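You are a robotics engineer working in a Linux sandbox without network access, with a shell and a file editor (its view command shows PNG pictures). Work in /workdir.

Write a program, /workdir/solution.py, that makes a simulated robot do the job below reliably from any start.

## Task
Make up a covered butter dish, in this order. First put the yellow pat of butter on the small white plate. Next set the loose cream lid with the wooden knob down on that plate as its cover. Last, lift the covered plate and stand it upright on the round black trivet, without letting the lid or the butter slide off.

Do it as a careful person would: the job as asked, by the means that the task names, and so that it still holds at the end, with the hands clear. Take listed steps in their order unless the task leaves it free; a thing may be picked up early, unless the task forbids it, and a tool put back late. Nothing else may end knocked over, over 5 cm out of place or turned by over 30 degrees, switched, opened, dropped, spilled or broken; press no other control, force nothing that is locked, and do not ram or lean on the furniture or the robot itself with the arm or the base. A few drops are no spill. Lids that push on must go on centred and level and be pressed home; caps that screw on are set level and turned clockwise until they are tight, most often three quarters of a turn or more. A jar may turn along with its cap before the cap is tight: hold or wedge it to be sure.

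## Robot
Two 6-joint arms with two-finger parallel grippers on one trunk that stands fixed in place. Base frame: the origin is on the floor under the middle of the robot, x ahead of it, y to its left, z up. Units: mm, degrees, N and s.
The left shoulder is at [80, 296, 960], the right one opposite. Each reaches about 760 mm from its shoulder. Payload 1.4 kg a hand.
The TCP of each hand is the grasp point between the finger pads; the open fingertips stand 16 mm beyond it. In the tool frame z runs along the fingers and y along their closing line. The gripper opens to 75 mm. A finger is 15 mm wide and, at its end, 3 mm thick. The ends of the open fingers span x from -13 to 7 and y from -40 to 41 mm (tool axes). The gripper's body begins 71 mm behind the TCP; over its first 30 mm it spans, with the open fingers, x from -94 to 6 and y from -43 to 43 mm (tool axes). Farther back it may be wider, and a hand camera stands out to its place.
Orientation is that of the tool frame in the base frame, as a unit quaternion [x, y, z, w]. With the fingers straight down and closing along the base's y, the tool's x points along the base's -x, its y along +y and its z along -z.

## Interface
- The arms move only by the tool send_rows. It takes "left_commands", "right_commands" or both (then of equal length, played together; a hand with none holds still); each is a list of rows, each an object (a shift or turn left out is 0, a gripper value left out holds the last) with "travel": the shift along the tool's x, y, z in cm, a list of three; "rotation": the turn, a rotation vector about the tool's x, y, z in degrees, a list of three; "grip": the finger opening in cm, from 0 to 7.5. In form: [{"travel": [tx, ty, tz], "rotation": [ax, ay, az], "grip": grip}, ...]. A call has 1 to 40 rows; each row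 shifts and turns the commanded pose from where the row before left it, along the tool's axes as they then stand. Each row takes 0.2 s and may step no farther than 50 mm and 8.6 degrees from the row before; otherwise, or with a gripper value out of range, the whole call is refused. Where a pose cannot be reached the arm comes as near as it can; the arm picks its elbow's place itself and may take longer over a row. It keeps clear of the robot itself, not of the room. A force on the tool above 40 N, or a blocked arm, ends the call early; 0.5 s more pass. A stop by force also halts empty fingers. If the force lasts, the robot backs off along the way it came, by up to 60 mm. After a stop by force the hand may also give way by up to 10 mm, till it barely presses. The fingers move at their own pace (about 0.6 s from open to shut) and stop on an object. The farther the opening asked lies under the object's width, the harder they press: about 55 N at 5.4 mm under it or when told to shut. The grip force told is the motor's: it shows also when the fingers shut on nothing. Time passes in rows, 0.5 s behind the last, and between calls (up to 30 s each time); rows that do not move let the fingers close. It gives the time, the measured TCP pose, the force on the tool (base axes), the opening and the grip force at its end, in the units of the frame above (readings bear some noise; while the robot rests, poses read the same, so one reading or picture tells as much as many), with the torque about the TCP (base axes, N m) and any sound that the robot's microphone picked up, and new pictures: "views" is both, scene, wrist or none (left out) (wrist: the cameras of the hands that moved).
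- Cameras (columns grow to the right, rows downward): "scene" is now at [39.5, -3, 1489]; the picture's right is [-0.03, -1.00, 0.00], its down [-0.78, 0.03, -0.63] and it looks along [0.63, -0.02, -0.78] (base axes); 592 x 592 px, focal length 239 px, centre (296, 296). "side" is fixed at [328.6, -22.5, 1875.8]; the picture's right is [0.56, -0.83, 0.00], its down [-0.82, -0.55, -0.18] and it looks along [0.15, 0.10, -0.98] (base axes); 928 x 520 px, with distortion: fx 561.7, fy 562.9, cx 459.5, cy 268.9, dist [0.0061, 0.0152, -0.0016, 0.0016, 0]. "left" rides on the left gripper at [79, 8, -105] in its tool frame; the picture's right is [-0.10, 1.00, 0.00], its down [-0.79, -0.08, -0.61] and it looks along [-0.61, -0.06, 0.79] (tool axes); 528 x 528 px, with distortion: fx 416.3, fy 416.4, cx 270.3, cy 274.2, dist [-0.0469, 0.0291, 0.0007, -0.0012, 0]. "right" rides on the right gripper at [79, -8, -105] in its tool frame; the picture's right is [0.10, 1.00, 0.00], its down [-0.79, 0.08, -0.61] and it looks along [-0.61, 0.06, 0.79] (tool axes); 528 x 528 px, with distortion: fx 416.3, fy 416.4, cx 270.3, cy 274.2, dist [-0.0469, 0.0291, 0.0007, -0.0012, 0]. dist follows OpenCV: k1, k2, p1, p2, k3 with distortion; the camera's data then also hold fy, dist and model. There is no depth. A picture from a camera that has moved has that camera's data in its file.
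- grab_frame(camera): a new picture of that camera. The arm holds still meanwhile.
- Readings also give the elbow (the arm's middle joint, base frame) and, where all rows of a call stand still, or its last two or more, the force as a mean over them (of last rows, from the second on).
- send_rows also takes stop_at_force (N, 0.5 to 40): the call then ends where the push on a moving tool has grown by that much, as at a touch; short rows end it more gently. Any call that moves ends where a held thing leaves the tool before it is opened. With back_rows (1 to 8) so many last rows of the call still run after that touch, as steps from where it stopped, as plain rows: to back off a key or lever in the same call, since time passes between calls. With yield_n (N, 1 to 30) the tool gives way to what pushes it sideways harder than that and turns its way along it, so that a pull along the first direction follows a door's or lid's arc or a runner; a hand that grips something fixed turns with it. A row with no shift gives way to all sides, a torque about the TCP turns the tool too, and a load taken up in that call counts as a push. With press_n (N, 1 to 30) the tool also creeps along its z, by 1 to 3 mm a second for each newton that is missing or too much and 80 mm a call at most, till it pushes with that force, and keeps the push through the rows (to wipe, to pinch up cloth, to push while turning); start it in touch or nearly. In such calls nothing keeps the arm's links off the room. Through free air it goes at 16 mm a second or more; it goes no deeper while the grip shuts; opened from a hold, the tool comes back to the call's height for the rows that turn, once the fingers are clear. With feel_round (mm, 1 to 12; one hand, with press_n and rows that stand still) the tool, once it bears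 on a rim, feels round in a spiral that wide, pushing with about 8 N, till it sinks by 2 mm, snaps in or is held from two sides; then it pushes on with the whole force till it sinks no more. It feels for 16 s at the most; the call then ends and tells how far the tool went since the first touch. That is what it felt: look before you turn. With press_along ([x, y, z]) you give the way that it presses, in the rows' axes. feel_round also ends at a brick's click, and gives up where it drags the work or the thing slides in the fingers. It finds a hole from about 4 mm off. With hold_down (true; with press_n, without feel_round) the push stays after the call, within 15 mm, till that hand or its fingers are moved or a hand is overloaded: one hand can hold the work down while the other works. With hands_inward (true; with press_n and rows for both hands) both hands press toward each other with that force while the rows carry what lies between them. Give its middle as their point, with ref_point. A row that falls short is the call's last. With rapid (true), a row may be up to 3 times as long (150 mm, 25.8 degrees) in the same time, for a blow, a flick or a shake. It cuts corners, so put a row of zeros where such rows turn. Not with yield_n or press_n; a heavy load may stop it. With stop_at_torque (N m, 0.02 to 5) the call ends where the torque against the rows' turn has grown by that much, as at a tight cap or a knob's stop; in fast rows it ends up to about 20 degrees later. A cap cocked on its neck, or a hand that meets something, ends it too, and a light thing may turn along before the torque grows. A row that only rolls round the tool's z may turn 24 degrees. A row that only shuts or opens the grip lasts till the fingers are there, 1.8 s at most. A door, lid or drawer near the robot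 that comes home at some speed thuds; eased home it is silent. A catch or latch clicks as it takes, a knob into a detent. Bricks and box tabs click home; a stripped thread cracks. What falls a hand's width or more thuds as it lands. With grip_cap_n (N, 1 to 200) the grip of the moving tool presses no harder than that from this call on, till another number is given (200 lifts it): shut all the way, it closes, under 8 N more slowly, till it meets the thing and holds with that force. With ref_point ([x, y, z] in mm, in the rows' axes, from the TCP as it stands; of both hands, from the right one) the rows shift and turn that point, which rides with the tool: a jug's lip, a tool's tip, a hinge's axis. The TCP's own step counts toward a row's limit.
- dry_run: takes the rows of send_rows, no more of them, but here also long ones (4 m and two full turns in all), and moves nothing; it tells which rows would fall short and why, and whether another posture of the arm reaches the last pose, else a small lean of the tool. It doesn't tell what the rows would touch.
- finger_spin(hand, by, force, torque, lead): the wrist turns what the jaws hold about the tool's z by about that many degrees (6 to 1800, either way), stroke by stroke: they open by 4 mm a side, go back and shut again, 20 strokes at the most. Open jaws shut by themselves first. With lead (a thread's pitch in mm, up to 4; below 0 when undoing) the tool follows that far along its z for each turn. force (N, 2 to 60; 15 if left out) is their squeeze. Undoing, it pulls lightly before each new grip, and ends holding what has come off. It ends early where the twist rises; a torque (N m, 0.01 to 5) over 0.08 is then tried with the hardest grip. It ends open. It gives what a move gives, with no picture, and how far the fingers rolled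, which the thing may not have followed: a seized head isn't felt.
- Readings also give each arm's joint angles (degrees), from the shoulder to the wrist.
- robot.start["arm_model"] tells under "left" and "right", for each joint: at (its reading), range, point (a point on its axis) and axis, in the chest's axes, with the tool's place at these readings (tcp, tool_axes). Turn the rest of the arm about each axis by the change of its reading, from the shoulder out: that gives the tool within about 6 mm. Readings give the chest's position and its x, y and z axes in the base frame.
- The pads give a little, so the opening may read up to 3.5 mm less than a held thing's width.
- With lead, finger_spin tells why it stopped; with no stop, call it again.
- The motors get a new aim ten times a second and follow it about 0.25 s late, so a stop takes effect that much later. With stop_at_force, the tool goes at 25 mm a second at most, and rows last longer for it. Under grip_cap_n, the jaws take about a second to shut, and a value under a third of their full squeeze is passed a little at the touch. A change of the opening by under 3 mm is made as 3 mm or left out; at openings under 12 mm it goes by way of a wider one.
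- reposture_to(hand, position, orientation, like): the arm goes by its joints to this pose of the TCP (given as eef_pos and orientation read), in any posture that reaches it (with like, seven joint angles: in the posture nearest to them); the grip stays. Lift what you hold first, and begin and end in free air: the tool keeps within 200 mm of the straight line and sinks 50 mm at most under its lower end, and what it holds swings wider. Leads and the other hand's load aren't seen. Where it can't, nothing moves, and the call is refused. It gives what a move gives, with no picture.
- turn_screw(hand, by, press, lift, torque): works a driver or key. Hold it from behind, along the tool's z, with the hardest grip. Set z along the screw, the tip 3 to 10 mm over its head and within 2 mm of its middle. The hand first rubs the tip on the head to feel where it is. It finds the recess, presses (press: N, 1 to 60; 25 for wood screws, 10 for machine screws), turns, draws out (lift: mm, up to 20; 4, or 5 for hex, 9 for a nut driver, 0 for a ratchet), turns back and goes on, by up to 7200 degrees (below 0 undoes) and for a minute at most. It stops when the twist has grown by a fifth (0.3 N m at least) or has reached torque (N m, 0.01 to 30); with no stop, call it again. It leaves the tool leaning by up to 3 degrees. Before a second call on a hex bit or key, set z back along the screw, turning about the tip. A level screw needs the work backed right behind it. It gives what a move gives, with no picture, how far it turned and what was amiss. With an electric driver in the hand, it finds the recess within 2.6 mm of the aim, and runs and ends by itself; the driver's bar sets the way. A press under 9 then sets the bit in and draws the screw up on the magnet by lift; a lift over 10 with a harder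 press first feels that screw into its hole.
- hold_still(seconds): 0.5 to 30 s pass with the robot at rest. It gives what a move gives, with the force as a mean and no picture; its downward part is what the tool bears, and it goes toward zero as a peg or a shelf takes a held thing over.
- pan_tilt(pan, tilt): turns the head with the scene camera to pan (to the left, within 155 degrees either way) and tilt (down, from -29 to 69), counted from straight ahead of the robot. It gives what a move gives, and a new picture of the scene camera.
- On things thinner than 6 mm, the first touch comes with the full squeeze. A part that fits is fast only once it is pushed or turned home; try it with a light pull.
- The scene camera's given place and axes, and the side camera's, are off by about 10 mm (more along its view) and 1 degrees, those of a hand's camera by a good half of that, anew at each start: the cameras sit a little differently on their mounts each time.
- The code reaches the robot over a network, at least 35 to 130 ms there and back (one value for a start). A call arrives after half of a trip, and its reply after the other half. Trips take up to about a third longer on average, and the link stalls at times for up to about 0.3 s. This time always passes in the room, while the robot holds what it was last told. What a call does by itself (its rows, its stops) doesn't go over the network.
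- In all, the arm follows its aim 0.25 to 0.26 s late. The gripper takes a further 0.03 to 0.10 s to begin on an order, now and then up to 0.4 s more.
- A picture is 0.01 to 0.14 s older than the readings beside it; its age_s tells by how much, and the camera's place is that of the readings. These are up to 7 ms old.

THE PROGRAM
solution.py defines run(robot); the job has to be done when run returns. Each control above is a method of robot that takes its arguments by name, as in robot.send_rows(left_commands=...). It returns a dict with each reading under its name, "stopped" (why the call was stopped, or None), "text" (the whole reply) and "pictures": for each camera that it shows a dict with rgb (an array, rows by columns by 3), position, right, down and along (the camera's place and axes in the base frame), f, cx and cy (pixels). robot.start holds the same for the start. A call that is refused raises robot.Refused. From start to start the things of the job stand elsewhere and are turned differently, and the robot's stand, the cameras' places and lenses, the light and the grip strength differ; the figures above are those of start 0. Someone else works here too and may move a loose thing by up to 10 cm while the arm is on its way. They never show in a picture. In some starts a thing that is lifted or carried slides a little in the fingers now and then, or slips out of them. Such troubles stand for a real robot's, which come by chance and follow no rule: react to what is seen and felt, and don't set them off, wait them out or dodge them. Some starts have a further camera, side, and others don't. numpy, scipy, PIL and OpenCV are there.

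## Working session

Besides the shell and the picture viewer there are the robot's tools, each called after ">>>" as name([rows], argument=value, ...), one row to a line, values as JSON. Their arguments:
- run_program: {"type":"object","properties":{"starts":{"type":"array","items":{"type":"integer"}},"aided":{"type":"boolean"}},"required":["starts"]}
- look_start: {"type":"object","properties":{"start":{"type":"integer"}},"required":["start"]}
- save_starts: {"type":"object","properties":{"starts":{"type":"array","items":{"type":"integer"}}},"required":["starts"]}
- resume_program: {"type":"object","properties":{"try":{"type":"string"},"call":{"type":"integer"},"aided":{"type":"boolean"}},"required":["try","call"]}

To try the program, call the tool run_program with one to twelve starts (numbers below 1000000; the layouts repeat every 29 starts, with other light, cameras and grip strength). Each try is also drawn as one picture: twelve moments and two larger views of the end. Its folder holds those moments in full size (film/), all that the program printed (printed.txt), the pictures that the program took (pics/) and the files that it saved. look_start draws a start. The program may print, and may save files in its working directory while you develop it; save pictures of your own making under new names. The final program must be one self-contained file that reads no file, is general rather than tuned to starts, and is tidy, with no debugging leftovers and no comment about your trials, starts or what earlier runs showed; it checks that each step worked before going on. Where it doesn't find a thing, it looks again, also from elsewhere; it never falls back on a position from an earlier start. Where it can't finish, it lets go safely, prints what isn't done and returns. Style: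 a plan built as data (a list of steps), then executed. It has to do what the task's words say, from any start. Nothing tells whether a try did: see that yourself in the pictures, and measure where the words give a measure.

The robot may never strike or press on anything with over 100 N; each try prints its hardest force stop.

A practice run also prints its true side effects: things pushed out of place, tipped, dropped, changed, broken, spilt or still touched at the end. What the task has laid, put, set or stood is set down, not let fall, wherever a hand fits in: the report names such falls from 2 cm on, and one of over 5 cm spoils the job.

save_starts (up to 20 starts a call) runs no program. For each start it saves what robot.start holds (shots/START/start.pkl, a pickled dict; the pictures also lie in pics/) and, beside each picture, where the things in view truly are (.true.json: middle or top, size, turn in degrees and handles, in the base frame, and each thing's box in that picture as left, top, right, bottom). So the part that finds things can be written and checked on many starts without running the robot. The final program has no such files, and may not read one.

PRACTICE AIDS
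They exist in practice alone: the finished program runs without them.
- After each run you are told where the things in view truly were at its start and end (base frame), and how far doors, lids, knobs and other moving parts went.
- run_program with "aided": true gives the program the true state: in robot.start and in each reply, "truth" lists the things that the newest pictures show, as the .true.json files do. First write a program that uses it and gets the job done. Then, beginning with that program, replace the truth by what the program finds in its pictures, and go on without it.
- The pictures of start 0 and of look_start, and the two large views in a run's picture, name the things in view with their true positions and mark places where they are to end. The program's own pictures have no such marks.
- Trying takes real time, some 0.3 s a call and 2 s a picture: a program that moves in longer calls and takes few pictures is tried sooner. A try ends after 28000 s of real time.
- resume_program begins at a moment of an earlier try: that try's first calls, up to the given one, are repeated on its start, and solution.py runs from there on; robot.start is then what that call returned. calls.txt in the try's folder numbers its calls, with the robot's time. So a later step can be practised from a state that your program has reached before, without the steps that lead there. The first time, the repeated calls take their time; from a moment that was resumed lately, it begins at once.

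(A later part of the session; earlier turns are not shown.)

```bash
cd /workdir/dev; cat src/a_geo.py src/b_vision.py
```

```text
"""Make up a covered butter dish: butter on the plate, lid on the plate, plate on the trivet.

PLAN lists the steps and Job carries them out, looking over the counter after each one.
The things are found by fitting their outlines to the pictures of the head and hand cameras.
Every fit also corrects the arms' joint readings. Units are mm, degrees and N.
"""
from collections import Counter
from dataclasses import dataclass, replace
from itertools import product
from typing import Callable, NamedTuple

import cv2
import numpy as np
from scipy.spatial.transform import Rotation

UP = np.array([0., 0., 1.])
SIDES = {'left': 1, 'right': -1}


class Setback(Exception):
    """A step did not go as planned and has to be begun again."""


# ---------------------------------------------------------------- geometry

def turn(vector):
    """The matrix of a rotation vector."""
    return cv2.Rodrigues(np.radians(np.asarray(vector, float)))[0]


def turn_vector(R):
    return Rotation.from_matrix(R).as_rotvec(degrees=True)


def norm(v):
    return np.linalg.norm(v, axis=-1)


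def unit(v):
    return v / np.maximum(norm(v), 1e-9)[..., None]


def wrap(angle):
    return (angle + 180) % 360 - 180


def heading(v):
    return np.degrees(np.arctan2(v[1], v[0]))


def toward(yaw):
    return turn(yaw * UP)[:, 0]


def facing(yaw, lean, roll=0):
    """Tool axes with the fingers leaning from straight down toward the heading yaw."""
    return turn(yaw * UP) @ turn([0, -lean, 0]) @ np.diag([-1., 1., -1.]) @ turn(roll * UP)


class Pose(NamedTuple):
    p: np.ndarray
    R: np.ndarray

    def __matmul__(self, other):
        return Pose(self.p + self.R @ other.p, self.R @ other.R)

    def inverse(self):
        return Pose(-self.R.T @ self.p, self.R.T)

    def apply(self, points):
        return np.asarray(points) @ self.R.T + self.p

    def raised(self, height):
        return Pose(self.p + height * UP, self.R)

    def backed(self, distance):
        return Pose(self.p - distance * self.R[:, 2], self.R)

    def nudged(self, step):
        return Pose(self.p + step[:3], turn(step[3:]) @ self.R)

    def minus(self, other):
        return np.r_[self.p - other.p, turn_vector(self.R @ other.R.T)]

    def tilt(self):
        return np.degrees(np.arccos(np.clip(self.R[2, 2], -1, 1)))

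    def tipping(self):
        """The pose without its turn about its own axis."""
        return Pose(self.p, turn(self.tilt() * unit(np.cross(UP, self.R[:, 2]))))


def cheapest(choices):
    return min(choices, key=lambda choice: choice[0])


def upright(position, yaw=0):
    return Pose(np.asarray(position, float), turn(yaw * UP))


def apart(a, b):
    return norm((a.p - b.p)[:2])


class Kinematics:
    """One arm: base yaw, three pitch joints, wrist yaw and wrist roll."""

    def __init__(self, start, side):
        model, used = start['arm_model'][side], [0, 1, 3, 4, 5, 6]
        chest = Pose(np.array(start['chest position']), np.array(start['chest axes']).T)
        self.at, self.limits = np.array(model['at'])[used], np.array(model['range'])[used]
        self.points = points = chest.apply(model['point'])[used]
        self.axes = axes = unit(np.array(model['axis'])[used] @ chest.R.T)
        self.tool = Pose(chest.apply(model['tcp']),
                         Rotation.from_matrix(chest.R @ np.array(model['tool_axes']).T).as_matrix())
        along = np.linalg.lstsq(np.c_[axes[4], -axes[5]], points[5] - points[4], rcond=None)[0]
        wrist = points[5] + along[1] * axes[5]
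        self.wrist = self.tool.inverse().apply(wrist)
        self.base = points[0] * [1, 1, 0]
        self.shoulder = np.array([norm((points[1] - self.base)[:2]), points[1][2]])
        self.links = norm(np.diff([*points[1:4], wrist], axis=0))
        across = np.cross(UP, toward(self.bearing(wrist)))
        z = self.tool.R[:, 2]
        self.signs = np.sign(np.sum(axes * [UP, across, across, across, np.cross(z, across), z], 1))
        self.zero = self.at - self.signs * self.angles(self.tool)

    def bearing(self, point):
        return heading(point - self.base)

    def angles(self, pose):
        """The joint angles for a tool pose, counted from an arm that points straight up."""
        wrist = pose.apply(self.wrist) - self.base
        out, (x, y, z) = unit(wrist * [1, 1, 0]), pose.R.T
        pitch = np.arctan2(z @ out, z[2])
        upper, fore, hand = self.links
        r, h = [wrist @ out, wrist[2]] - self.shoulder - hand * np.array([np.sin(pitch), np.cos(pitch)])
        elbow = np.arccos(np.clip((r ** 2 + h ** 2 - upper ** 2 - fore ** 2) / (2 * upper * fore), -1, 1))
        lift = np.arctan2(r, h) - np.arctan2(fore * np.sin(elbow), upper + fore * np.cos(elbow))
        under = np.cos(pitch) * out - np.sin(pitch) * UP
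        rest = [lift, elbow, pitch - lift - elbow, np.arcsin(z[1] * out[0] - z[0] * out[1]),
                np.arctan2(-under @ y, under @ x)]
        return np.r_[heading(wrist), wrap(np.degrees(rest))]

    def solve(self, pose):
        return self.zero + self.signs * self.angles(pose)

    def margin(self, joints):
        """Degrees left to a stretched elbow, or three times those to a joint's limit if that is less."""
        elbow = self.signs[2] * (joints[2] - self.zero[2])
        return min(elbow - 12, 3 * np.min(np.minimum(joints - self.limits[:, 0], self.limits[:, 1] - joints)))

    def chain(self, joints):
        """The tool's pose, and each joint's axis and a point on it."""
        link, axes, points = upright([0, 0, 0]), [], []
        for axis, point, angle in zip(self.axes, self.points, joints - self.at):
            axes.append(link.R @ axis)
            points.append(link.apply(point))
            R = turn(axis * angle)
            link = link @ Pose(point - R @ point, R)
        return link @ self.tool, np.array(axes), np.array(points)

    def pose(self, joints):
        return self.chain(joints)[0]


# ---------------------------------------------------------------- outlines in pictures

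def rings(profile, count=72):
    """Points on a turned shape, from pairs of radius and height."""
    a = np.linspace(0, 2 * np.pi, count, endpoint=False)
    return np.concatenate([np.c_[r * np.cos(a), r * np.sin(a), np.full(count, z)] for r, z in profile])


def rounded_block(size, radius):
    corner = np.array(size) / 2 - radius + radius * unit(np.array(list(product((0, .5, 1), repeat=3))[1:]))
    return np.concatenate([corner * signs for signs in product((1, -1), repeat=3)]) + UP * size[2] / 2


# How well a step in (brightness, yellowness, redness) from outside to inside fits an edge.
def pale(step):
    return np.maximum(step[..., 0], -0.5 * step[..., 0]) + 3 * step[..., 1]


def yellow(step):
    return step[..., 1]


def brown(step):
    return step[..., 1] + step[..., 2]


def dark(step):
    return -step[..., 0]


class Part(NamedTuple):
    """A convex part of a thing, in a frame at the middle of the thing's base."""
    cloud: np.ndarray
    contrast: Callable
    samples: int
    tints: tuple        # the least and the most that its colour differs from the colour around it
    motley: float = 1   # how uneven the yellowness around it may be


SHAPES = {
    'trivet': [Part(rings([(88, 13), (88.5, 18)]), dark, 80, ((-3, -.12, -.08), (-.12, .12, .08)))],
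    'plate': [Part(rings([(79.5, 20.2), (69.4, 11.1), (40, 0)]), pale, 80, ((-.8, .02, -.05), (2, .25, .1)))],
    'lid': [Part(rings([(55.2, 1.3), (55, 16.6), (50.3, 21.6), (10, 27.5)]), pale, 70,
                 ((-.8, .01, -.05), (2, .35, .1))),
            Part(rings([(8.7, 36), (10.2, 37.4), (10.2, 40.6), (9.3, 43.2)], 24), brown, 20,
                 ((-1.5, .08, .05), (.2, .8, .4)))],
    'butter': [Part(rounded_block((45, 39.5, 22.9), 5), yellow, 60, ((-.9, .22, -.06), (.8, .8, .16)), .12)],
}
# The corners of a shut finger's outline in the tool frame.
FINGER = np.array([[7.1, 20.7, -45.6], [6.9, 7.3, -13.2], [6.9, 2, 16], [3, 0, 16],
                   [-9.5, 0, 10.3], [-45.1, 0, -43]])


def cloud(shape):
    return np.concatenate([part.cloud for part in shape])


# Each thing's radius and height.
EXTENTS = {name: (norm(cloud(shape)[:, :2]).max(), cloud(shape)[:, 2].max()) for name, shape in SHAPES.items()}


def given_pose(picture):
    axes = np.c_[picture['right'], picture['down'], picture['along']]
    return Pose(np.array(picture['position'], float), Rotation.from_matrix(axes).as_matrix())


class Fit(NamedTuple):
    pose: Pose
    score: float        # the share of the outline that lies on edges
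    merit: float        # the score, lessened for an unlikely pose
    covariance: np.ndarray
    width: float        # in pixels


class View:
    """A picture, the pose of its camera and the parts of it that are known to be hidden."""

    def __init__(self, picture, pose):
        self.pose = pose
        self.focal = np.array([picture['f'], picture.get('fy', picture['f'])])
        self.centre = np.array([picture['cx'], picture['cy']])
        self.distortion = picture.get('dist', np.zeros(5))
        rgb = cv2.GaussianBlur(np.asarray(picture['rgb'], np.float32), (0, 0), 0.7)
        r, g, b = np.log(rgb + 20).transpose(2, 0, 1)
        self.colours = np.dstack([(r + g + b) / 3, (r + g) / 2 - b, r - g])
        self.size, self.glare = np.array(r.shape[::-1]), rgb.min(2) > 243
        self.hidden, self.sought = np.zeros(r.shape, np.uint8), set()

    def lens(self, points):
        """The pixels of points that are given in the camera's frame."""
        x, y = np.moveaxis(np.clip(points[..., :2] / np.maximum(points[..., 2:], 1), -3, 3), -1, 0)
        k1, k2, p1, p2, k3 = self.distortion
        r = x * x + y * y
        gain = 1 + r * (k1 + r * (k2 + r * k3))
        return np.stack([x * gain + 2 * p1 * x * y + p2 * (r + 2 * x * x),
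                         y * gain + p1 * (r + 2 * y * y) + 2 * p2 * x * y], -1) * self.focal + self.centre

    def project(self, points):
        return self.lens((points - self.pose.p) @ self.pose.R)

    def width(self, shape, pose):
        return np.ptp(self.project(pose.apply(shape[0].cloud)), axis=0).max()

    def hide(self, points, margin=3):
        hull = cv2.convexHull(self.project(points).round().astype(np.int32))
        cv2.fillPoly(self.hidden, [hull], 1)
        cv2.polylines(self.hidden, [hull], True, 1, 2 * margin)

    def under(self, mask, pixels):
        column, row = np.moveaxis(np.clip(pixels, 0, self.size - 1).astype(int), -1, 0)
        return mask[row, column] > 0

    def shows(self, pixels):
        return np.all((pixels > 3) & (pixels < self.size - 4), -1) & ~self.under(self.hidden, pixels)

    def sample(self, pixels, colours=None):
        grid = pixels.reshape(len(pixels), -1, 2).astype(np.float32)
        values = cv2.remap(self.colours if colours is None else colours, grid[..., 0], grid[..., 1],
                           cv2.INTER_LINEAR, borderMode=cv2.BORDER_REPLICATE)
        return values.reshape(*pixels.shape[:-1], 3)

    def edges(self, pixels, normals, reach, contrast):
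        """The best edge within reach along each normal, and a weight from 0 to 1 for it."""
        steps, sideways = np.arange(-reach - 2., reach + 3), np.arange(-2., 3)
        strips = (pixels[:, None, None] + steps[:, None, None] * normals[:, None, None]
                  + sideways[:, None] * (normals[:, ::-1] * [-1, 1])[:, None, None])
        profile = self.sample(strips).mean(2)
        strength = contrast(profile[:, :-2] - profile[:, 2:])
        before, here, after, steps = strength[:, :-2], strength[:, 1:-1], strength[:, 2:], steps[2:-2]
        peaks = np.where((here >= before) & (here > after) & (here > 0), here, 0)
        best = np.arange(len(pixels)), np.argmax(peaks * np.exp(-0.5 * (steps / (0.8 * reach + 1)) ** 2), 1)
        between = 0.5 * (before - after) / np.minimum(before - 2 * here + after, -1e-6)
        offsets = steps[best[1]] + np.clip(between[best], -.5, .5)
        return pixels + offsets[:, None] * normals, peaks[best] / (peaks[best] + 0.03)

    def outline(self, part, pose, count):
        """Points of a part that lie on its outline, and the outward normals there."""
        pixels = self.project(pose.apply(part.cloud)).astype(np.float32)
        hull = cv2.convexHull(pixels, returnPoints=False, clockwise=False).ravel()
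        hull = np.r_[hull, hull[0]]
        sides = np.diff(pixels[hull], axis=0)
        ends = np.r_[0, np.cumsum(norm(sides) + 1e-6)]
        place = np.interp((np.arange(count) + .5) * ends[-1] / count, ends, np.arange(len(ends)))
        side, share = place.astype(int), place[:, None] % 1
        points = part.cloud[hull[side]] * (1 - share) + part.cloud[hull[side + 1]] * share
        return points, unit(sides[side, ::-1] * [1, -1])

    def outlines(self, shape, pose, share=1.):
        """Each part with what the later parts leave uncovered of its outline."""
        covers = []
        for part in reversed(shape):
            points, normals = self.outline(part, pose, int(share * part.samples))
            pixels = self.project(pose.apply(points))
            free = np.ones(len(points), bool)
            for border, outward in covers:
                free &= np.max(np.sum((pixels[:, None] - border) * outward, 2), 1) > 1
            covers.append((pixels, normals))
            if free.any():
                yield part, points[free], normals[free]

    def exposes(self, shape, pose):
        """Whether most of a thing's outline would be in sight at this pose."""
        return self.shows(self.project(pose.apply(self.outline(shape[0], pose, 40)[0]))).mean() > 0.55

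    def refine(self, shape, pose, expected, spread, reaches):
        """Draw an outline onto the edges nearby; spread is the covariance about the expected pose."""
        prior = np.linalg.inv(spread)
        for reach in reaches:
            found = []
            for part, points, normals in self.outlines(shape, pose):
                pixels = self.project(pose.apply(points))
                found.append((points, normals, self.shows(pixels), self.under(self.glare, pixels - 2 * normals),
                              *self.edges(pixels, normals, reach, part.contrast)))
            points, normals, shown, glaring, edges, weights = map(np.concatenate, zip(*found))
            weights = weights * shown
            for _ in range(3):
                placed = pose.apply(points)
                pixels = self.project(placed + np.r_[np.zeros((1, 3)), 0.1 * np.eye(3)][:, None])
                miss = np.sum((pixels[0] - edges) * normals, 1)
                slope = 10 * np.sum((pixels[1:] - pixels[0]) * normals, 2).T
                J = np.c_[slope, np.radians(np.cross(placed - pose.p, slope))]
                weighted = J.T * (weights / (1 + (miss / (0.3 * reach)) ** 2)) ** 2
                information = weighted @ J + prior
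                pose = pose.nudged(-np.linalg.solve(information, weighted @ miss + prior @ pose.minus(expected)))
        # An edge that is lost in glare does not count against the fit.
        matches, offset = weights * np.exp(-0.5 * (miss / 0.9) ** 2), pose.minus(expected)
        score = matches.sum() / max(np.where(glaring, np.minimum(matches / 0.7, 1), shown).sum(), 0.4 * len(shown))
        merit = score - 0.006 * offset @ prior @ offset
        return Fit(pose, score, merit, np.linalg.inv(information), self.width(shape, pose))

    def tint(self, part, pose):
        """The colour inside a part's outline less that around it, and how uneven the latter is."""
        pixels = self.project(pose.apply(self.outline(part, pose, part.samples)[0]))
        middle = pixels.mean(0)
        inside, around = (np.concatenate([middle + scale * (pixels - middle) for scale in scales])
                          for scales in ((.6, .75), (1.3, 1.5)))
        inside, around = inside[self.shows(inside)], around[self.shows(around)]
        if min(len(inside), len(around)) < 9:
            return np.mean(part.tints, 0), 0
        tinted = ~self.under(self.glare, inside)
        inside, around = self.sample(inside[tinted] if tinted.mean() > 0.3 else inside), self.sample(around)
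        ground = np.median(around, 0)
        return np.median(inside, 0) - ground, np.percentile(np.abs(around - ground)[:, 1], 75)

    def coloured_like(self, shape, pose):
        tints = [(part, *self.tint(part, pose)) for part in shape]
        return all(np.all(np.clip(tint, *part.tints) == tint) and motley < part.motley for part, tint, motley in tints)

    def search(self, shape, seeds, spread, tries=4000, keep=6):
        """Fits of a shape near any of the seed poses, the best first."""
        gap = float(np.clip(self.width(shape, seeds[len(seeds) // 2]) / 25, 1.5, 8))
        blurred = cv2.GaussianBlur(self.colours, (0, 0), gap / 3)
        steps = np.random.default_rng(0).normal(size=(max(tries // len(seeds), 150), 6))
        steps[0] = 0
        steps = steps @ np.linalg.cholesky(spread).T
        turns = Rotation.from_rotvec(steps[:, 3:], degrees=True).as_matrix()
        hits = []
        for seed in seeds:
            scores = 0
            for part, points, normals in self.outlines(shape, seed, 0.5):
                pixels = self.project(points @ (turns @ seed.R).transpose(0, 2, 1) + seed.p + steps[:, None, :3])
                step = part.contrast(self.sample(pixels - gap * normals, blurred)
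                                     - self.sample(pixels + gap * normals, blurred))
                shown = self.shows(pixels)
                scores += np.sum(shown * step / (np.abs(step) + 0.1), 1) / np.maximum(shown.sum(1), len(points) / 2)
            hits += [(scores[i], seed.nudged(steps[i]), seed) for i in np.argsort(-scores)[:keep // len(seeds) + 1]]
        hits.sort(key=lambda hit: -hit[0])
        reaches = [max(2, round(gap * share)) for share in (1.8, 1.2, .8, .5, .3, .2)]
        fits = [self.refine(shape, pose, seed, spread, reaches) for _, pose, seed in hits[:keep]]
        fits.append(self.refine(shape, seeds[0], seeds[0], spread, (3, 2, 2)))
        return sorted(fits, key=lambda fit: -fit.merit)


def seek(view, name, seeds, spread, quick=False):
    """Fits of a thing near the seed poses, however it is turned about its own axis."""
    yaws, spin = (range(0, 180, 30), 12) if name == 'butter' else ([0], 0.1)
    seeds = [seed @ upright([0, 0, 0], yaw) for seed in seeds for yaw in yaws]
    spread = spread + np.diag([0, 0, 0, 0, 0, spin ** 2])
    return view.search(SHAPES[name], seeds, spread, *((4000, 6) if quick else (30000, 20)))


def seek_leaning(view, name, fit):
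    """A clearly better fit with the thing leaning, as it may after a fall; None if there is none."""
    if fit.score > 0.72 or fit.width < 30:
        return None
    best = seek(view, name, [fit.pose], np.diag([13., 13, 10, 11, 11, 0]) ** 2)[0]
    better = best.score > fit.score + 0.13 and best.merit > np.clip(fit.score + 0.2, 0.52, 0.6)
    leaning = best.pose.tilt() > 7 and best.pose.p[2] > fit.pose.p[2] - 8
    return best if better and leaning and view.coloured_like(SHAPES[name], best.pose) else None


def fingers(opening, corners=FINGER):
    return [(corners + [0, opening / 2, 0]) * [1, sign, 1] for sign in (1, -1)]


def fit_mount(view, nominal, opening):
    """A hand camera's pose in the tool frame, from the outlines of the fingers, and the fit's score."""
    points, ahead = [], []
    for sign, corners in zip((1, -1), fingers(opening)):
        for a, b, count in zip(corners, corners[1:], (8, 8, 1, 4, 10)):
            points.extend(np.linspace(a, b, count + 2)[1:-1])
            ahead.extend([sign * unit(b - a)] * count)
    points = np.array(points)

    def project(mount, shift=0):
        return view.lens((points + shift - mount.p) @ mount.R)

    normals = unit(project(nominal, np.array(ahead)) - project(nominal))[:, ::-1] * [-1, 1]
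    shifts = np.array(list(product(range(-15, 16), range(-14, 15), range(-16, 17, 2)))) @ nominal.R.T
    pixels = project(nominal, -shifts[:, None])
    step = dark(view.sample(pixels - 3 * normals) - view.sample(pixels + 3 * normals))
    mount = Pose(nominal.p + shifts[np.clip(step, 0, 0.5).sum(1).argmax()], nominal.R)
    prior = np.diag(np.repeat([8., 0.9], 3) ** -2)
    for reach in (8, 6, 4, 3, 2, 2):
        edges, weights = view.edges(project(mount), normals, reach, dark)
        for _ in range(3):
            miss = np.sum((project(mount) - edges) * normals, 1)
            J = np.array([np.sum((project(mount.nudged(nudge)) - project(mount)) * normals, 1) * 20
                          for nudge in 0.05 * np.eye(6)]).T
            weighted = J.T * (2 * weights / (1 + (miss / (0.3 * reach)) ** 2)) ** 2
            mount = mount.nudged(-np.linalg.solve(weighted @ J + prior, weighted @ miss + prior @ mount.minus(nominal)))
    return mount, np.mean(weights * np.exp(-0.5 * (miss / 0.7) ** 2))
```

```bash
cd /workdir/dev; cat src/c_chart.py src/d_arm.py src/e_plan.py
```

```text
# ---------------------------------------------------------------- where things are

# What a thing may rest on: the support, how near its middle, and how far over its base.
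RESTS = {'butter': ('plate', 60, 6), 'lid': ('plate', 70, 13.6), 'plate': ('trivet', 70, 18)}


class Chart:
    """A Kalman filter over the errors of joints and head camera, the counter's height and the things' places."""

    SLOTS = {'left': slice(0, 6), 'right': slice(6, 12), 'scene': slice(12, 18),
             **{name: slice(19 + 2 * i, 21 + 2 * i) for i, name in enumerate(SHAPES)}}
    COUNTER = 18
    STANDARD_HEIGHT = 910   # of a kitchen counter; the pictures correct it

    def __init__(self):
        self.state = np.r_[np.zeros(18), self.STANDARD_HEIGHT, np.zeros(8)]
        self.covariance = np.diag(np.r_[[2.2] * 12, 7, 7, 14, [.8] * 3, 8, [500] * 8] ** 2)
        self.yaws, self.askew = {}, {}

    def __getitem__(self, slot):
        return self.state[self.SLOTS[slot]]

    def __contains__(self, name):
        return name in self.yaws

    @property
    def counter(self):
        return self.state[self.COUNTER]

    def resting(self, name, place, yaw=0):
        """The pose that a thing has when it rests at this place."""
        support, within, rise = RESTS.get(name, (None, 0, 0))
        stacked = support in self and norm(place - self[support]) < within
        return upright([*place, self.pose(support).p[2] + rise if stacked else self.counter], yaw)

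    def pose(self, name):
        return self.askew.get(name) or self.resting(name, self[name], self.yaws[name])

    def gap(self, a, b):
        return norm(self[a] - self[b]) if a in self and b in self else np.inf

    def may_lean(self, name, place):
        """Whether a thing that is carried would lie partly on another one at this place."""
        return name in RESTS and any(20 < norm(place - self[other]) < EXTENTS[name][0] + EXTENTS[other][0]
                                     for other in self.yaws if other != name)

    def put(self, name, pose, doubt):
        slot = self.SLOTS[name]
        self.state[slot], self.yaws[name] = pose.p[:2], heading(pose.R[:, 0])
        self.covariance[slot], self.covariance[:, slot] = 0, 0
        self.loosen(name, [doubt ** 2] * 2)
        self.askew.pop(name, None)

    def forget(self, name):
        self.yaws.pop(name, None)

    def loosen(self, slot, variances):
        self.covariance[self.SLOTS[slot], self.SLOTS[slot]] += np.diag(variances)

    def correct(self, H, miss, noise):
        """Take in a measurement, unless it is too far off to be believed."""
        spread = H @ self.covariance @ H.T + noise
        if miss @ np.linalg.solve(spread, miss) > 30:
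            return False
        gain = np.linalg.solve(spread, H @ self.covariance).T
        self.state += gain @ miss
        self.covariance -= gain @ spread @ gain.T
        return True

    def jacobian(self, eye, name, point):
        """How the pose in which a camera sees a resting thing depends on the state."""
        H = np.zeros((6, len(self.state)))
        H[:, self.SLOTS[eye.name]] = -eye.motions(point)
        H[2, self.COUNTER] = 1
        if name:
            H[:2, self.SLOTS[name]] = np.eye(2)
        return H

    def spread(self, eye, name, point):
        """The covariance of the pose in which a camera is expected to see a thing."""
        H = self.jacobian(eye, name, point)
        return H @ self.covariance @ H.T

    @staticmethod
    def noise(eye, name, fit):
        """The covariance of a sighting. The soft, nearly square butter tells its distance poorly."""
        ray = fit.pose.p - eye.camera.p
        noise = 0.5 * fit.covariance + np.diag([.5, .5, .7, *[.2 + 25 / fit.width] * 3]) ** 2
        noise[:3, :3] += np.outer(ray, ray) * ((2 if name == 'butter' else 0.8) / fit.width) ** 2
        return noise

    def note(self, eye, name, fit):
        """Take in a sighting: of a thing where it was, of a moved thing, or of one that lies askew."""
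        H, noise = self.jacobian(eye, name, fit.pose.p)[:5], self.noise(eye, name, fit)[:5, :5]
        for moved in (False, True):
            if moved or name not in self:
                self.put(name, fit.pose, 100)
            self.loosen(name, [1, 1])
            expected = self.resting(name, self[name])
            miss = np.r_[fit.pose.p - expected.p, np.degrees(np.cross(UP, fit.pose.R[:, 2]))[:2]]
            if self.correct(H, miss, noise):
                self.yaws[name] = heading(fit.pose.R[:, 0])
                self.askew.pop(name, None)
                return
        self.put(name, fit.pose, 7)
        self.askew[name] = fit.pose

    def note_held(self, eye, arm, name, expected, fit):
        """Take in a sighting of what another arm holds."""
        H = np.zeros((3, len(self.state)))
        H[:, self.SLOTS[arm.name]] = arm.motions(expected.p)[:3]
        H[:, self.SLOTS[eye.name]] = -eye.motions(expected.p)[:3]
        self.correct(H, fit.pose.p - expected.p, 2 * self.noise(eye, name, fit)[:3, :3] + np.eye(3))


def swings(axes, pivots, point):
    """The shift and turn at a point for one degree about each axis."""
    return np.r_[np.radians(np.cross(axes, point - pivots)).T, axes.T]


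# ---------------------------------------------------------------- head and arms

class Head:
    """The scene camera on its pan and tilt joints."""

    name = 'scene'

    def __init__(self, robot, chart):
        self.robot, self.chart = robot, chart
        self.given = given_pose(robot.start['pictures'][self.name])

    @property
    def camera(self):
        error = self.chart[self.name]
        return self.given @ Pose(error[:3], turn(error[3:]))

    def look(self, pan, tilt):
        picture = self.robot.pan_tilt(pan=pan, tilt=tilt)['pictures'][self.name]
        self.chart.loosen(self.name, [.2] * 3 + [.003] * 3)
        self.given = given_pose(picture)
        return View(picture, self.camera)

    def motions(self, point):
        """How a point that rides with the camera moves with each of its charted errors."""
        axes = self.given.R
        return np.c_[np.r_[axes, np.zeros((3, 3))], swings(axes.T, self.given.p, point)]


class Arm:
    """An arm with its hand camera. Poses are true ones: the readings corrected by the chart."""

    FRICTION = np.array([.1, .03, .35, .25, .1, .15])   # degrees that a joint trails its aim
    DRAG = np.array([0, .15, 0, 0, 0, 0])               # further degrees per N m of the hand's weight
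    GIVE = np.array([0, .4, .8, 4.5, 4.5, 4.5])         # degrees per N m of load, shown in the readings
    SAG = np.array([0, 0, 0, .9, .9, .9])               # degrees per N m, not shown in the readings
    HAND = 1, np.array([-44, 0, -130])                  # a mass and its centre in the tool frame
    EMPTY = 0, np.zeros(3)
    CRUISE = 95                                         # the least height over the counter for a long way

    def __init__(self, robot, chart, name):
        self.robot, self.chart, self.name = robot, chart, name
        self.kinematics = Kinematics(robot.start, name)
        self.slack, self.lead, self.load, self.knocks = np.zeros(6), np.zeros(6), self.EMPTY, 0
        self.read(robot.start)
        self.nominal = self.reading.inverse() @ given_pose(robot.start['pictures'][name])
        self.mount, self.mount_score, self.looked_from = self.nominal, 0, self.joints
        # The joints' errors mostly cancel at the fingertips.
        H = np.zeros((3, len(chart.state)))
        H[:, chart.SLOTS[name]] = self.motions(self.pose.p)[:3]
        chart.correct(H, np.zeros(3), 10 ** 2 * np.eye(3))

    def read(self, reply):
        self.reading = Pose(np.array(reply[f'{self.name}_eef_pos'], float),
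                            Rotation.from_quat(reply[f'{self.name}_orientation']).as_matrix())
        self.joints = self.kinematics.solve(self.reading)
        self.opening = reply[f'{self.name}_opening']

    def torques(self, joints, *loads):
        tool, axes, pivots = self.kinematics.chain(joints)
        moments = sum(np.cross(tool.apply(centre) - pivots, -0.00981 * mass * UP) for mass, centre in loads)
        return np.sum(axes * moments, 1)

    def error(self, joints):
        """True less read joint angles: the charted errors, and the wrist's sag under hand and load."""
        return self.chart[self.name] + self.SAG * self.torques(joints, self.HAND, self.load)

    @property
    def pose(self):
        return self.kinematics.pose(self.joints + self.error(self.joints))

    @property
    def camera(self):
        return self.pose @ self.mount

    def motions(self, point):
        """How a point that rides with the hand moves with each joint."""
        return swings(*self.kinematics.chain(self.joints)[1:], point)

    def joints_for(self, pose):
        joints = self.kinematics.solve(pose)
        return joints - self.error(joints)

    def margin(self, pose):
        joints = self.kinematics.solve(pose)
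        return min(self.kinematics.margin(joints), self.kinematics.margin(joints - self.chart[self.name]))

    def send(self, rows, **options):
        reply = self.robot.send_rows(**{f'{self.name}_commands': rows}, **options)
        self.read(reply)
        if reply['stopped']:
            self.slack = self.lead = np.zeros(6)
            self.knocks += 'force' in reply['stopped']
            raise Setback(f'the {self.name} arm was stopped: {reply["stopped"]}')

    def grip(self, opening, squeeze=None):
        options = {'grip_cap_n': squeeze} if squeeze else {}
        self.send([{'grip': opening / 10}] + [{}] * (6 if squeeze else 1), **options)

    def between(self, start, goal, share):
        """A pose on the way to a goal; the way swings round the arm's base."""
        base, bearing = self.kinematics.base, self.kinematics.bearing
        swing = wrap(bearing(goal.p) - bearing(start.p))

        def swung(pose, angle):
            return upright(base, angle) @ Pose(pose.p - base, pose.R)

        return swung(start.nudged(share * swung(goal, -swing).minus(start)), share * swing)

    def way(self, goal, pace):
        """Joint angles, row by row, that ease from here to a goal by at most pace mm a row."""
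        start = self.pose
        change = np.abs(self.GIVE * self.torques(self.joints, self.load) + self.lead).max()
        for count in range(1 + int(change), 200):
            shares = np.linspace(0, 1, count + 1)
            shares = shares - 0.5 * np.sin(2 * np.pi * shares) / (2 * np.pi)
            poses = [self.between(start, goal, share) for share in shares]
            way = np.array([self.joints_for(pose) for pose in poses])
            if min(map(self.margin, poses)) < min(0, self.margin(start)):
                way = way[0] + shares[:, None] * (way[-1] - way[0])
                poses = [self.kinematics.pose(joints) for joints in way]
            steps = np.array([b.minus(a) for a, b in zip(poses, poses[1:])])
            if max(norm(steps[:, :3]).max(), 6 * norm(steps[:, 3:]).max()) < pace:
                break
        return way - way[0] + self.joints

    def move(self, goal, pace=35):
        """Go toward a pose as far as the arm reaches, leading each joint by its friction and its load."""
        start = self.pose
        stops = (self.between(start, goal, share) for share in np.linspace(1, 0, 20, endpoint=False))
        goal = next((pose for pose in stops if self.margin(pose) > min(0, self.margin(start))), start)
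        way = self.way(goal, pace)
        for first in range(0, len(way) - 1, 40):
            leg = way[first:first + 41]
            slack, aims = self.slack, [leg[0] + self.slack + self.lead]
            for before, after in zip(leg, leg[1:]):
                friction = self.FRICTION + self.DRAG * np.abs(self.torques(after, self.HAND))
                slack = np.clip(slack + 3 * (after - before), -friction, friction)
                self.lead = self.lead + np.clip(-self.GIVE * self.torques(after, self.load) - self.lead, -1.5, 1.5)
                aims.append(after + slack + self.lead)
            poses = [self.kinematics.pose(aim) for aim in aims]
            steps = [a.inverse() @ b for a, b in zip(poses, poses[1:])]
            self.send([{'travel': (step.p / 10).tolist(), 'rotation': turn_vector(step.R).tolist()} for step in steps])
            self.slack = np.clip(aims[-1] - self.lead - self.joints, -friction, friction)

    def settle(self, goal, within, pace=12, tries=5):
        """Go to a pose and correct until the hand is within so many mm of it."""
        for _ in range(tries):
            miss = goal.minus(self.pose)
            if max(norm(miss[:3]), norm(miss[3:])) < within:
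                break
            self.move(goal, pace)

    def set_down(self, goal):
        """Lower a load gently to a pose, and hand its weight over."""
        self.settle(goal.raised(6), 2, 4, tries=3)
        self.load = self.EMPTY
        self.move(goal.raised(-1), 3)

    def look(self):
        """A picture of the hand camera, with the hand's own parts marked as hidden."""
        picture = self.robot.grab_frame(camera=self.name)['pictures'][self.name]
        view = View(picture, None)
        if self.load is self.EMPTY and self.opening > 35 and self.mount_score < 0.7:
            mount, score = fit_mount(view, self.nominal, self.opening)
            if score > self.mount_score:
                self.mount, self.mount_score = mount, score
        self.chart.loosen(self.name, 0.002 * np.abs(self.joints - self.looked_from) + 0.003)
        self.looked_from, tool = self.joints, self.pose
        view.pose = self.camera
        for finger in fingers(self.opening, np.r_[FINGER, [[-70, 0, -75], [7, 30, -65]]]):
            view.hide(tool.apply(finger))
        view.hidden[int(view.project(tool.apply([7, 0, -60]))[1]):] = 1
        return view

    def park(self):
        """Up, then out to the side, clear of the counter and of the head camera's sight."""
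        sign = SIDES[self.name]
        goal = Pose(self.kinematics.base + 240 * toward(42 * sign) + 1030 * UP, facing(40 * sign, 15))
        if norm(goal.p - self.pose.p) > 40:
            rise = self.chart.counter + self.CRUISE - self.pose.p[2]
            if rise > 10:
                self.move(self.pose.raised(rise))
            self.move(goal)

    def face(self, point, source):
        """Look at a point from near the arm's base, clear of the other arm's way there from a source."""
        base, posts = self.kinematics.base, []
        lanes = np.linspace(base * [1, -1, 0], [point, source], 12)
        for height, radius, aside in product((1110, 1060), (260, 210), range(10, 60, 10)):
            place = base + radius * toward(self.kinematics.bearing(point) + aside * SIDES[self.name]) + height * UP
            lean = np.degrees(np.arctan2(norm((point - place)[:2]) + 120, height - 880)) - 16
            post, room = Pose(place, facing(heading(point - place), lean)), norm((lanes - place)[..., :2]).min()
            posts.append((10 * max(15 - self.margin(post), 0) + max(280 - room, 0), post))
        self.move(cheapest(posts)[1])


# ---------------------------------------------------------------- the plan

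def pinch(point, R, pad=(-1, 0, 7)):
    """The tool pose that has a spot of the finger pads at a point."""
    return Pose(point - R @ pad, R)


# Each kind of grip yields costs, and tool poses about a level thing at the origin.
def grips_on_block(yaw, bearing, sign):
    leans, skews = (*range(15, 50, 5), 48, 51, 54), (0, -10, 10, -20, 20)
    for higher, lean, face, skew in product((0, 3, 5), leans, range(4), skews):
        aside = wrap(yaw + 90 * face + skew - bearing)
        if abs(aside) < 50:
            yield (0.3 * abs(lean - 20) + 0.02 * skew ** 2 + 0.1 * abs(aside) + 5 * higher,
                   pinch(max(14 + higher, lean / 3) * UP, facing(bearing + aside, lean)))


def grips_on_knob(yaw, bearing, sign):
    for lean, skew in product(range(15, 60, 5), (0, -20, 20)):
        yield 0.3 * abs(lean - 20) + 0.2 * abs(skew), pinch(40 * UP, facing(bearing + skew, lean))


def grips_on_rim(yaw, bearing, sign):
    for lean, skew in product((58, 61), (0, -15, 15, -30, 30, -45, 45)):
        rim = 20.7 * UP - 78.7 * toward(bearing + skew)
        yield lean - 58 + 0.2 * abs(skew), pinch(rim, facing(bearing + skew, lean, -90 * sign), (-2, 0, 1))


@dataclass(frozen=True)
class Step:
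    """One thing to be taken, carried and set down."""
    words: str
    thing: str
    onto: str | None        # None: the spot on the counter
    within: float           # how near the support's middle the thing has to end
    slant: float            # how far it may lean there
    grips: Callable
    stations: dict          # the fingers' opening at each distance from the grip on the way in
    held: tuple             # the range of the opening with the thing between the fingers
    squeeze: float          # N
    mass: float             # kg
    height: float           # of the thing over the counter while it is carried
    pace: float             # mm a row while it is carried
    stride: float           # mm from one look at it to the next
    droop: float            # how far it may tip while it is carried
    leeway: tuple           # how far it may be set down short (mm) and leaning (degrees)
    riders: tuple = ()      # what is carried along
    scout: bool = False     # the thing is too small to show the hand's height: look at the support first
    spot: tuple = ()

    def aside(self, spot):
        return replace(self, words=f'set the {self.thing} aside', onto=None, spot=tuple(spot))


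PLAN = [
    Step('put the butter on the plate', 'butter', 'plate', within=15, slant=25, grips=grips_on_block,
         stations={45: 70, 22: 70, 0: 70}, held=(24, 58), squeeze=3.5,
         mass=0.03, height=34, pace=18, stride=130, droop=40, leeway=(5, 10), scout=True),
    Step('cover the plate with the lid', 'lid', 'plate', within=10, slant=6, grips=grips_on_knob,
         stations={45: 46, 22: 46, 0: 46}, held=(6, 25), squeeze=35,
         mass=0.08, height=42, pace=15, stride=130, droop=25, leeway=(0, 4)),
    Step('stand the covered plate on the trivet', 'plate', 'trivet', within=30, slant=6, grips=grips_on_rim,
         stations={45: 28, 24: 28, 11: 28, 0: 16}, held=(0.5, 9), squeeze=200,
         mass=0.4, height=31, pace=9, stride=55, droop=9, leeway=(22, 0), riders=('lid', 'butter')),
]
STEPS = {step.thing: step for step in PLAN}
```

```bash
cd /workdir/dev; sed -n 1,260p src/f_job.py
```

```text
# ---------------------------------------------------------------- carrying it out

# Balls that hold the hand, in the tool frame: x, y, z and radius.
BODY = np.array([[86, 0, -114, 17], [-16, 22, -88, 22], [-16, -22, -88, 22], [-44, 0, -150, 45]])
TIPS = np.array([[0, 38, 8, 8], [0, -38, 8, 8], [-8, 44, -30, 16], [-8, -44, -30, 16]])
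# Radii on the plate, and the heights of its face there.
BOWL = (44, 55, 78, 84, 88), (6, 13.5, 20, 20, -20)
LEAST_SCORE = {'trivet': 0.6, 'plate': 0.52, 'lid': 0.48, 'butter': 0.5}
ORDER = ['lid', 'plate', 'butter', 'trivet']    # in which they are looked for
OVER_BUTTER, OVER_PLATE = 100, 135              # a lid this near the plate's middle may lie over these
SURVEYS = [(0, 48), (18, 52), (-18, 52)]        # the head's pan and tilt


@dataclass
class Cargo:
    """What a hand holds."""
    arm: Arm
    step: Step
    taken: Pose     # of the tool as the fingers shut
    seat: Pose      # of the thing in the tool frame then
    hold: Pose      # of the thing in the tool frame now
    riders: dict    # their poses in the thing's frame

    @property
    def origin(self):
        return self.taken.apply(self.seat.p)

    @property
    def pose(self):
        return self.arm.pose @ self.hold

    @property
    def gripped(self):
        return self.step.held[0] < self.arm.opening < self.step.held[1]

    @property
    def shape(self):
        """The thing's parts; a plate's include the lid on it."""
        cover = SHAPES['lid'] if 'lid' in self.riders else []
        return SHAPES[self.step.thing] + [part._replace(cloud=self.riders['lid'].apply(part.cloud)) for part in cover]

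    def aloft(self, tool, level):
        """The tool pose raised or lowered until the thing's lowest point is at this level."""
        return tool.raised(level - (tool @ self.hold).apply(cloud(self.shape))[:, 2].min())

    def check(self, view):
        """See how the thing sits in the fingers: as before, unless another seat fits clearly better."""
        pose, spin = self.pose, 12 if self.step.thing == 'butter' else 1
        fit = view.refine(self.shape, pose, pose, np.diag([1.5, 1.5, 1.5, 1, 1, spin / 4]) ** 2, (8, 6, 4, 3, 2))
        swing = 8 * swings(np.eye(3), self.arm.pose.p, pose.p)
        slide = np.r_[self.arm.pose.R * [4, 0, 4], np.zeros((3, 3))]
        spread = swing @ swing.T + slide @ slide.T + np.diag([1.5, 1.5, 1.5, 1, 1, spin]) ** 2
        slid = view.search(self.shape, [pose], spread, 12000, 10)[0]
        if slid.merit > fit.score + 0.07:
            fit = slid
        if fit.score > 0.36:
            self.hold = self.arm.pose.inverse() @ fit.pose
        if not self.gripped:
            raise Setback(f'the {self.step.thing} is not in the fingers')


class Job:
    """Carries out a plan: one hand works while the other hand's camera watches."""

    def __init__(self, robot):
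        self.robot, self.chart = robot, Chart()
        self.head = Head(robot, self.chart)
        self.arms = [Arm(robot, self.chart, side) for side in SIDES]
        self.cargo = None
        self.overview = None    # the head camera's latest view
        self.homes = {}         # where each thing was first seen
        self.doubted = set()    # supports that were looked for anew because the hand cameras lost them
        self.tries = Counter()  # of each arm since the last good grip
        self.done = Counter()   # how often each step was carried out
        self.covered = False    # whether the lid may be hiding the butter

    # Seeing

    def riders(self, name):
        """What stands on a thing, with its pose in that thing's frame."""
        return {other: self.chart.pose(name).inverse() @ self.chart.pose(other)
                for other, (support, within, _) in RESTS.items()
                if support == name == 'plate' and self.chart.gap(other, name) < within}

    def find(self, eye, view, name, places=None):
        """The fit of a thing where it is charted, or else near the given places; None if there is none."""
        near, view.pose = places is None, eye.camera
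        seeds = [self.chart.pose(name)] if near else [self.chart.resting(name, np.array(place)) for place in places]
        spread = self.chart.spread(eye, name if near else None, seeds[len(seeds) // 2].p)
        wander, tipping = (3, 4 if name in self.chart.askew else 1) if near else (35, 2)
        spread += np.diag([wander, wander, 3 * tipping, tipping, tipping, 0]) ** 2
        sure = np.trace(spread[:3, :3]) < 15 ** 2
        least = LEAST_SCORE[name] - 0.1 * sure + 0.12 * (name not in self.homes)
        fits = seek(view, name, seeds, spread, quick=sure)
        found = next((fit for fit in fits if fit.score > least
                      and (sure and fit.width > 80 or view.coloured_like(SHAPES[name], fit.pose))), None)
        best = found or fits[0]
        return self.chart.may_lean(name, best.pose.p[:2]) and seek_leaning(view, name, best) or found

    def sight(self, eye, view, name, moved=True, along=()):
        """Find a charted thing again. It may have been moved with what it bears; a lid then shows where to."""
        along = {*along, *self.riders(name)}
        if 'lid' in along:
            along.remove('lid')
            if 'lid' not in view.sought:
                self.sight(eye, view, 'lid', moved, {name, *along})
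        before = self.chart[name].copy()
        fit = self.find(eye, view, name)
        if not fit and moved and view.exposes(SHAPES[name], self.chart.pose(name)):
            fit = self.find(eye, view, name, before + list(product((-80, 0, 80), repeat=2)))
        if fit:
            self.chart.note(eye, name, fit)
            shift = self.chart[name] - before
            if norm(shift) > 12:
                for other in along:
                    self.chart.put(other, self.chart.pose(other).nudged(np.r_[shift, np.zeros(4)]), 4)
        view.pose = eye.camera
        view.hide(self.chart.pose(name).apply(cloud(SHAPES[name])), 4)
        view.sought.add(name)
        return bool(fit)

    def watch(self, arm, name):
        if not self.sight(arm, arm.look(), name):
            raise Setback(f'the {name} is not where it was')

    def under_cover(self, name):
        """Whether a thing may be out of sight because another one stands over it."""
        if name == 'butter':
            return self.covered and self.chart.gap('lid', 'plate') < OVER_BUTTER
        return name == 'trivet' and self.chart.gap('plate', 'trivet') < 45

    def scan(self, eye, view, names):
        """Chart those of the things that a picture shows: near their last places, or at first anywhere."""
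        bases = np.array([arm.kinematics.base[:2] for arm in self.arms])
        grid = [place for place in product(range(360, 880, 85), range(-595, 600, 85))
                if norm(bases - place).min() < 820]
        first, fits = eye.camera, {}
        for name in ORDER:
            known = name in self.homes
            places = self.chart[name] + list(product(range(-160, 161, 80), repeat=2)) if known else grid
            searches = [None, places] if name in self.chart.askew else [places, None] if known else [places]
            fit = fits[name] = next(filter(None, (self.find(eye, view, name, where) for where in searches)), None)
            if fit and (name != 'plate' or fits['lid'] and apart(fit.pose, fits['lid'].pose) < 45):
                view.hide(fit.pose.apply(cloud(SHAPES[name])), 1)
        found = [name for name in SHAPES if fits[name] and name in names]
        for name in found:
            self.chart.note(eye, name, fits[name]._replace(pose=eye.camera @ first.inverse() @ fits[name].pose))
            self.homes.setdefault(name, self.chart[name].copy())
        view.pose = eye.camera
        return found

    def peer(self, name):
        """Look for a thing with the hand cameras: where it was, or else all along the counter."""
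        for place in [self.chart[name]] if name in self.homes else product([600], (100, -100, 380, -380)):
            point = np.array([*place, self.chart.counter])
            arm = self.nearer(point)
            arm.grip(75)
            arm.face(point, point)
            found = self.scan(arm, arm.look(), [name])
            arm.park()
            if found:
                return True
        return False

    def survey(self):
        """With the arms out of the way, find every thing anew."""
        for arm in self.arms:
            arm.park()
        missing = ORDER
        for pan, tilt in SURVEYS:
            if not all(map(self.under_cover, missing)):
                self.overview = self.head.look(pan, tilt)
                found = self.scan(self.head, self.overview, missing)
                missing = [name for name in missing if name not in found]
        for name in missing:
            if not (self.under_cover(name) or self.peer(name)):
                raise Setback(f'cannot see the {name}')
        if 'butter' in missing and self.under_cover('butter'):
            self.chart.put('butter', self.chart.pose('plate'), 4)

    def nearer(self, point):
        return min(self.arms, key=lambda arm: norm(point - arm.kinematics.base))

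    def other(self, arm):
        return self.arms[1 - self.arms.index(arm)]

    def post_watcher(self, eye, step):
        """Have the idle hand's camera face the place where the thing is to go, and get its bearings."""
        eye.grip(75)
        eye.face(self.site(step), self.chart.pose(step.thing).p)
        view = eye.look()
        for name in ('lid', 'plate', 'trivet'):
            self.sight(eye, view, name, moved=name == step.onto)

    def watch_cargo(self):
        """See how the thing sits in the fingers and where it is to go; tell whether that place was seen."""
        cargo = self.cargo
        arm, step, eye = cargo.arm, cargo.step, self.other(cargo.arm)
        near = arm.look()
        cargo.check(near)
        if cargo.pose.tilt() > (cargo.taken @ cargo.seat).tilt() + step.droop:
            cargo.hold = cargo.seat
            if norm(cargo.pose.p - self.site(step)) > step.within:
                raise Setback(f'the {step.thing} has tipped in the fingers')
        if not step.onto:
            return True
        far = eye.look()
        for *centre, radius in BODY:
            far.hide(arm.pose.apply(centre) + radius * unit(rounded_block((2, 2, 2), 1) - UP))
        for finger in fingers(arm.opening):
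            far.hide(arm.pose.apply(finger), 1)
        if apart(cargo.pose, self.chart.pose(step.onto)) < 170:
            fit = far.search(cargo.shape, [cargo.pose], np.diag([7., 7, 7, 2, 2, 2]) ** 2)[0]
            if fit.score > 0.45:
                self.chart.note_held(eye, arm, step.thing, cargo.pose, fit)
        for view, camera in ((far, eye.camera), (near, arm.camera)):
            view.pose = camera
            view.hide(cargo.pose.apply(cloud(cargo.shape)))
        return self.sight(eye, far, step.onto) or self.sight(arm, near, step.onto, moved=False)

    # Choosing poses

    def site(self, step):
        """Where the thing's base is to come."""
        return self.chart.resting(step.thing, self.chart[step.onto] if step.onto else np.array(step.spot)).p

    def room(self, name, spots):
        """The least gap between a thing at each of these spots and the other things."""
        others = [other for other in SHAPES if other in self.chart and other not in (name, *self.riders(name))]
        return np.min([norm(spots - self.chart[other]) - EXTENTS[other][0] for other in others], 0) - EXTENTS[name][0]

    def free_spot(self, name, arms):
        """A bare spot among the things' first places, as near as can be to the given arms."""
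        shares = np.array([s for s in product(range(7), repeat=len(self.homes)) if sum(s) == 6]) / 6
        spots = np.c_[shares @ list(self.homes.values()), np.full(len(shares), self.chart.counter)]
        radius, view = EXTENTS[name][0], self.overview
        disc = rings([(share * (radius + 10), 0) for share in (.3, .6, .8, 1)], 24)
        pixels = view.project(spots[:, None] + disc)
        colours, shown = view.sample(pixels), view.shows(pixels)
        odd = np.any(np.abs(colours - np.median(colours[shown], 0)) > [.45, .08, .06], -1) & shown
        costs = 3000 * odd.mean(1) + np.max([norm((spots - arm.kinematics.base)[:, :2]) for arm in arms], 0)
        costs += 30 * np.maximum(30 - self.room(name, spots[:, :2]), 0)
        return spots[costs.argmin(), :2]

    def refuge(self):
        """The tool pose that sets the cargo down on the first free spot along the way back."""
        cargo = self.cargo
        spots = np.linspace(cargo.pose.p, cargo.origin, 15)[:, :2]
        for spot in spots[self.room(cargo.step.thing, spots) > 15]:
            tool = self.landing(cargo.arm, cargo.step.aside(spot), cargo.hold)[1]
            if tool is not None:
                return tool
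        return cargo.taken

    def clearance(self, tool, step):
        """The least gap between the hand and the counter or a thing that the step does not touch."""
        gaps = [np.min(tool.apply(BODY[:, :3])[:, 2] - BODY[:, 3]) - self.chart.counter]
        for name in SHAPES:
            if name in self.chart and name not in (step.thing, *step.riders):
                touched = self.chart.gap(name, STEPS[step.thing].onto) < 45
```

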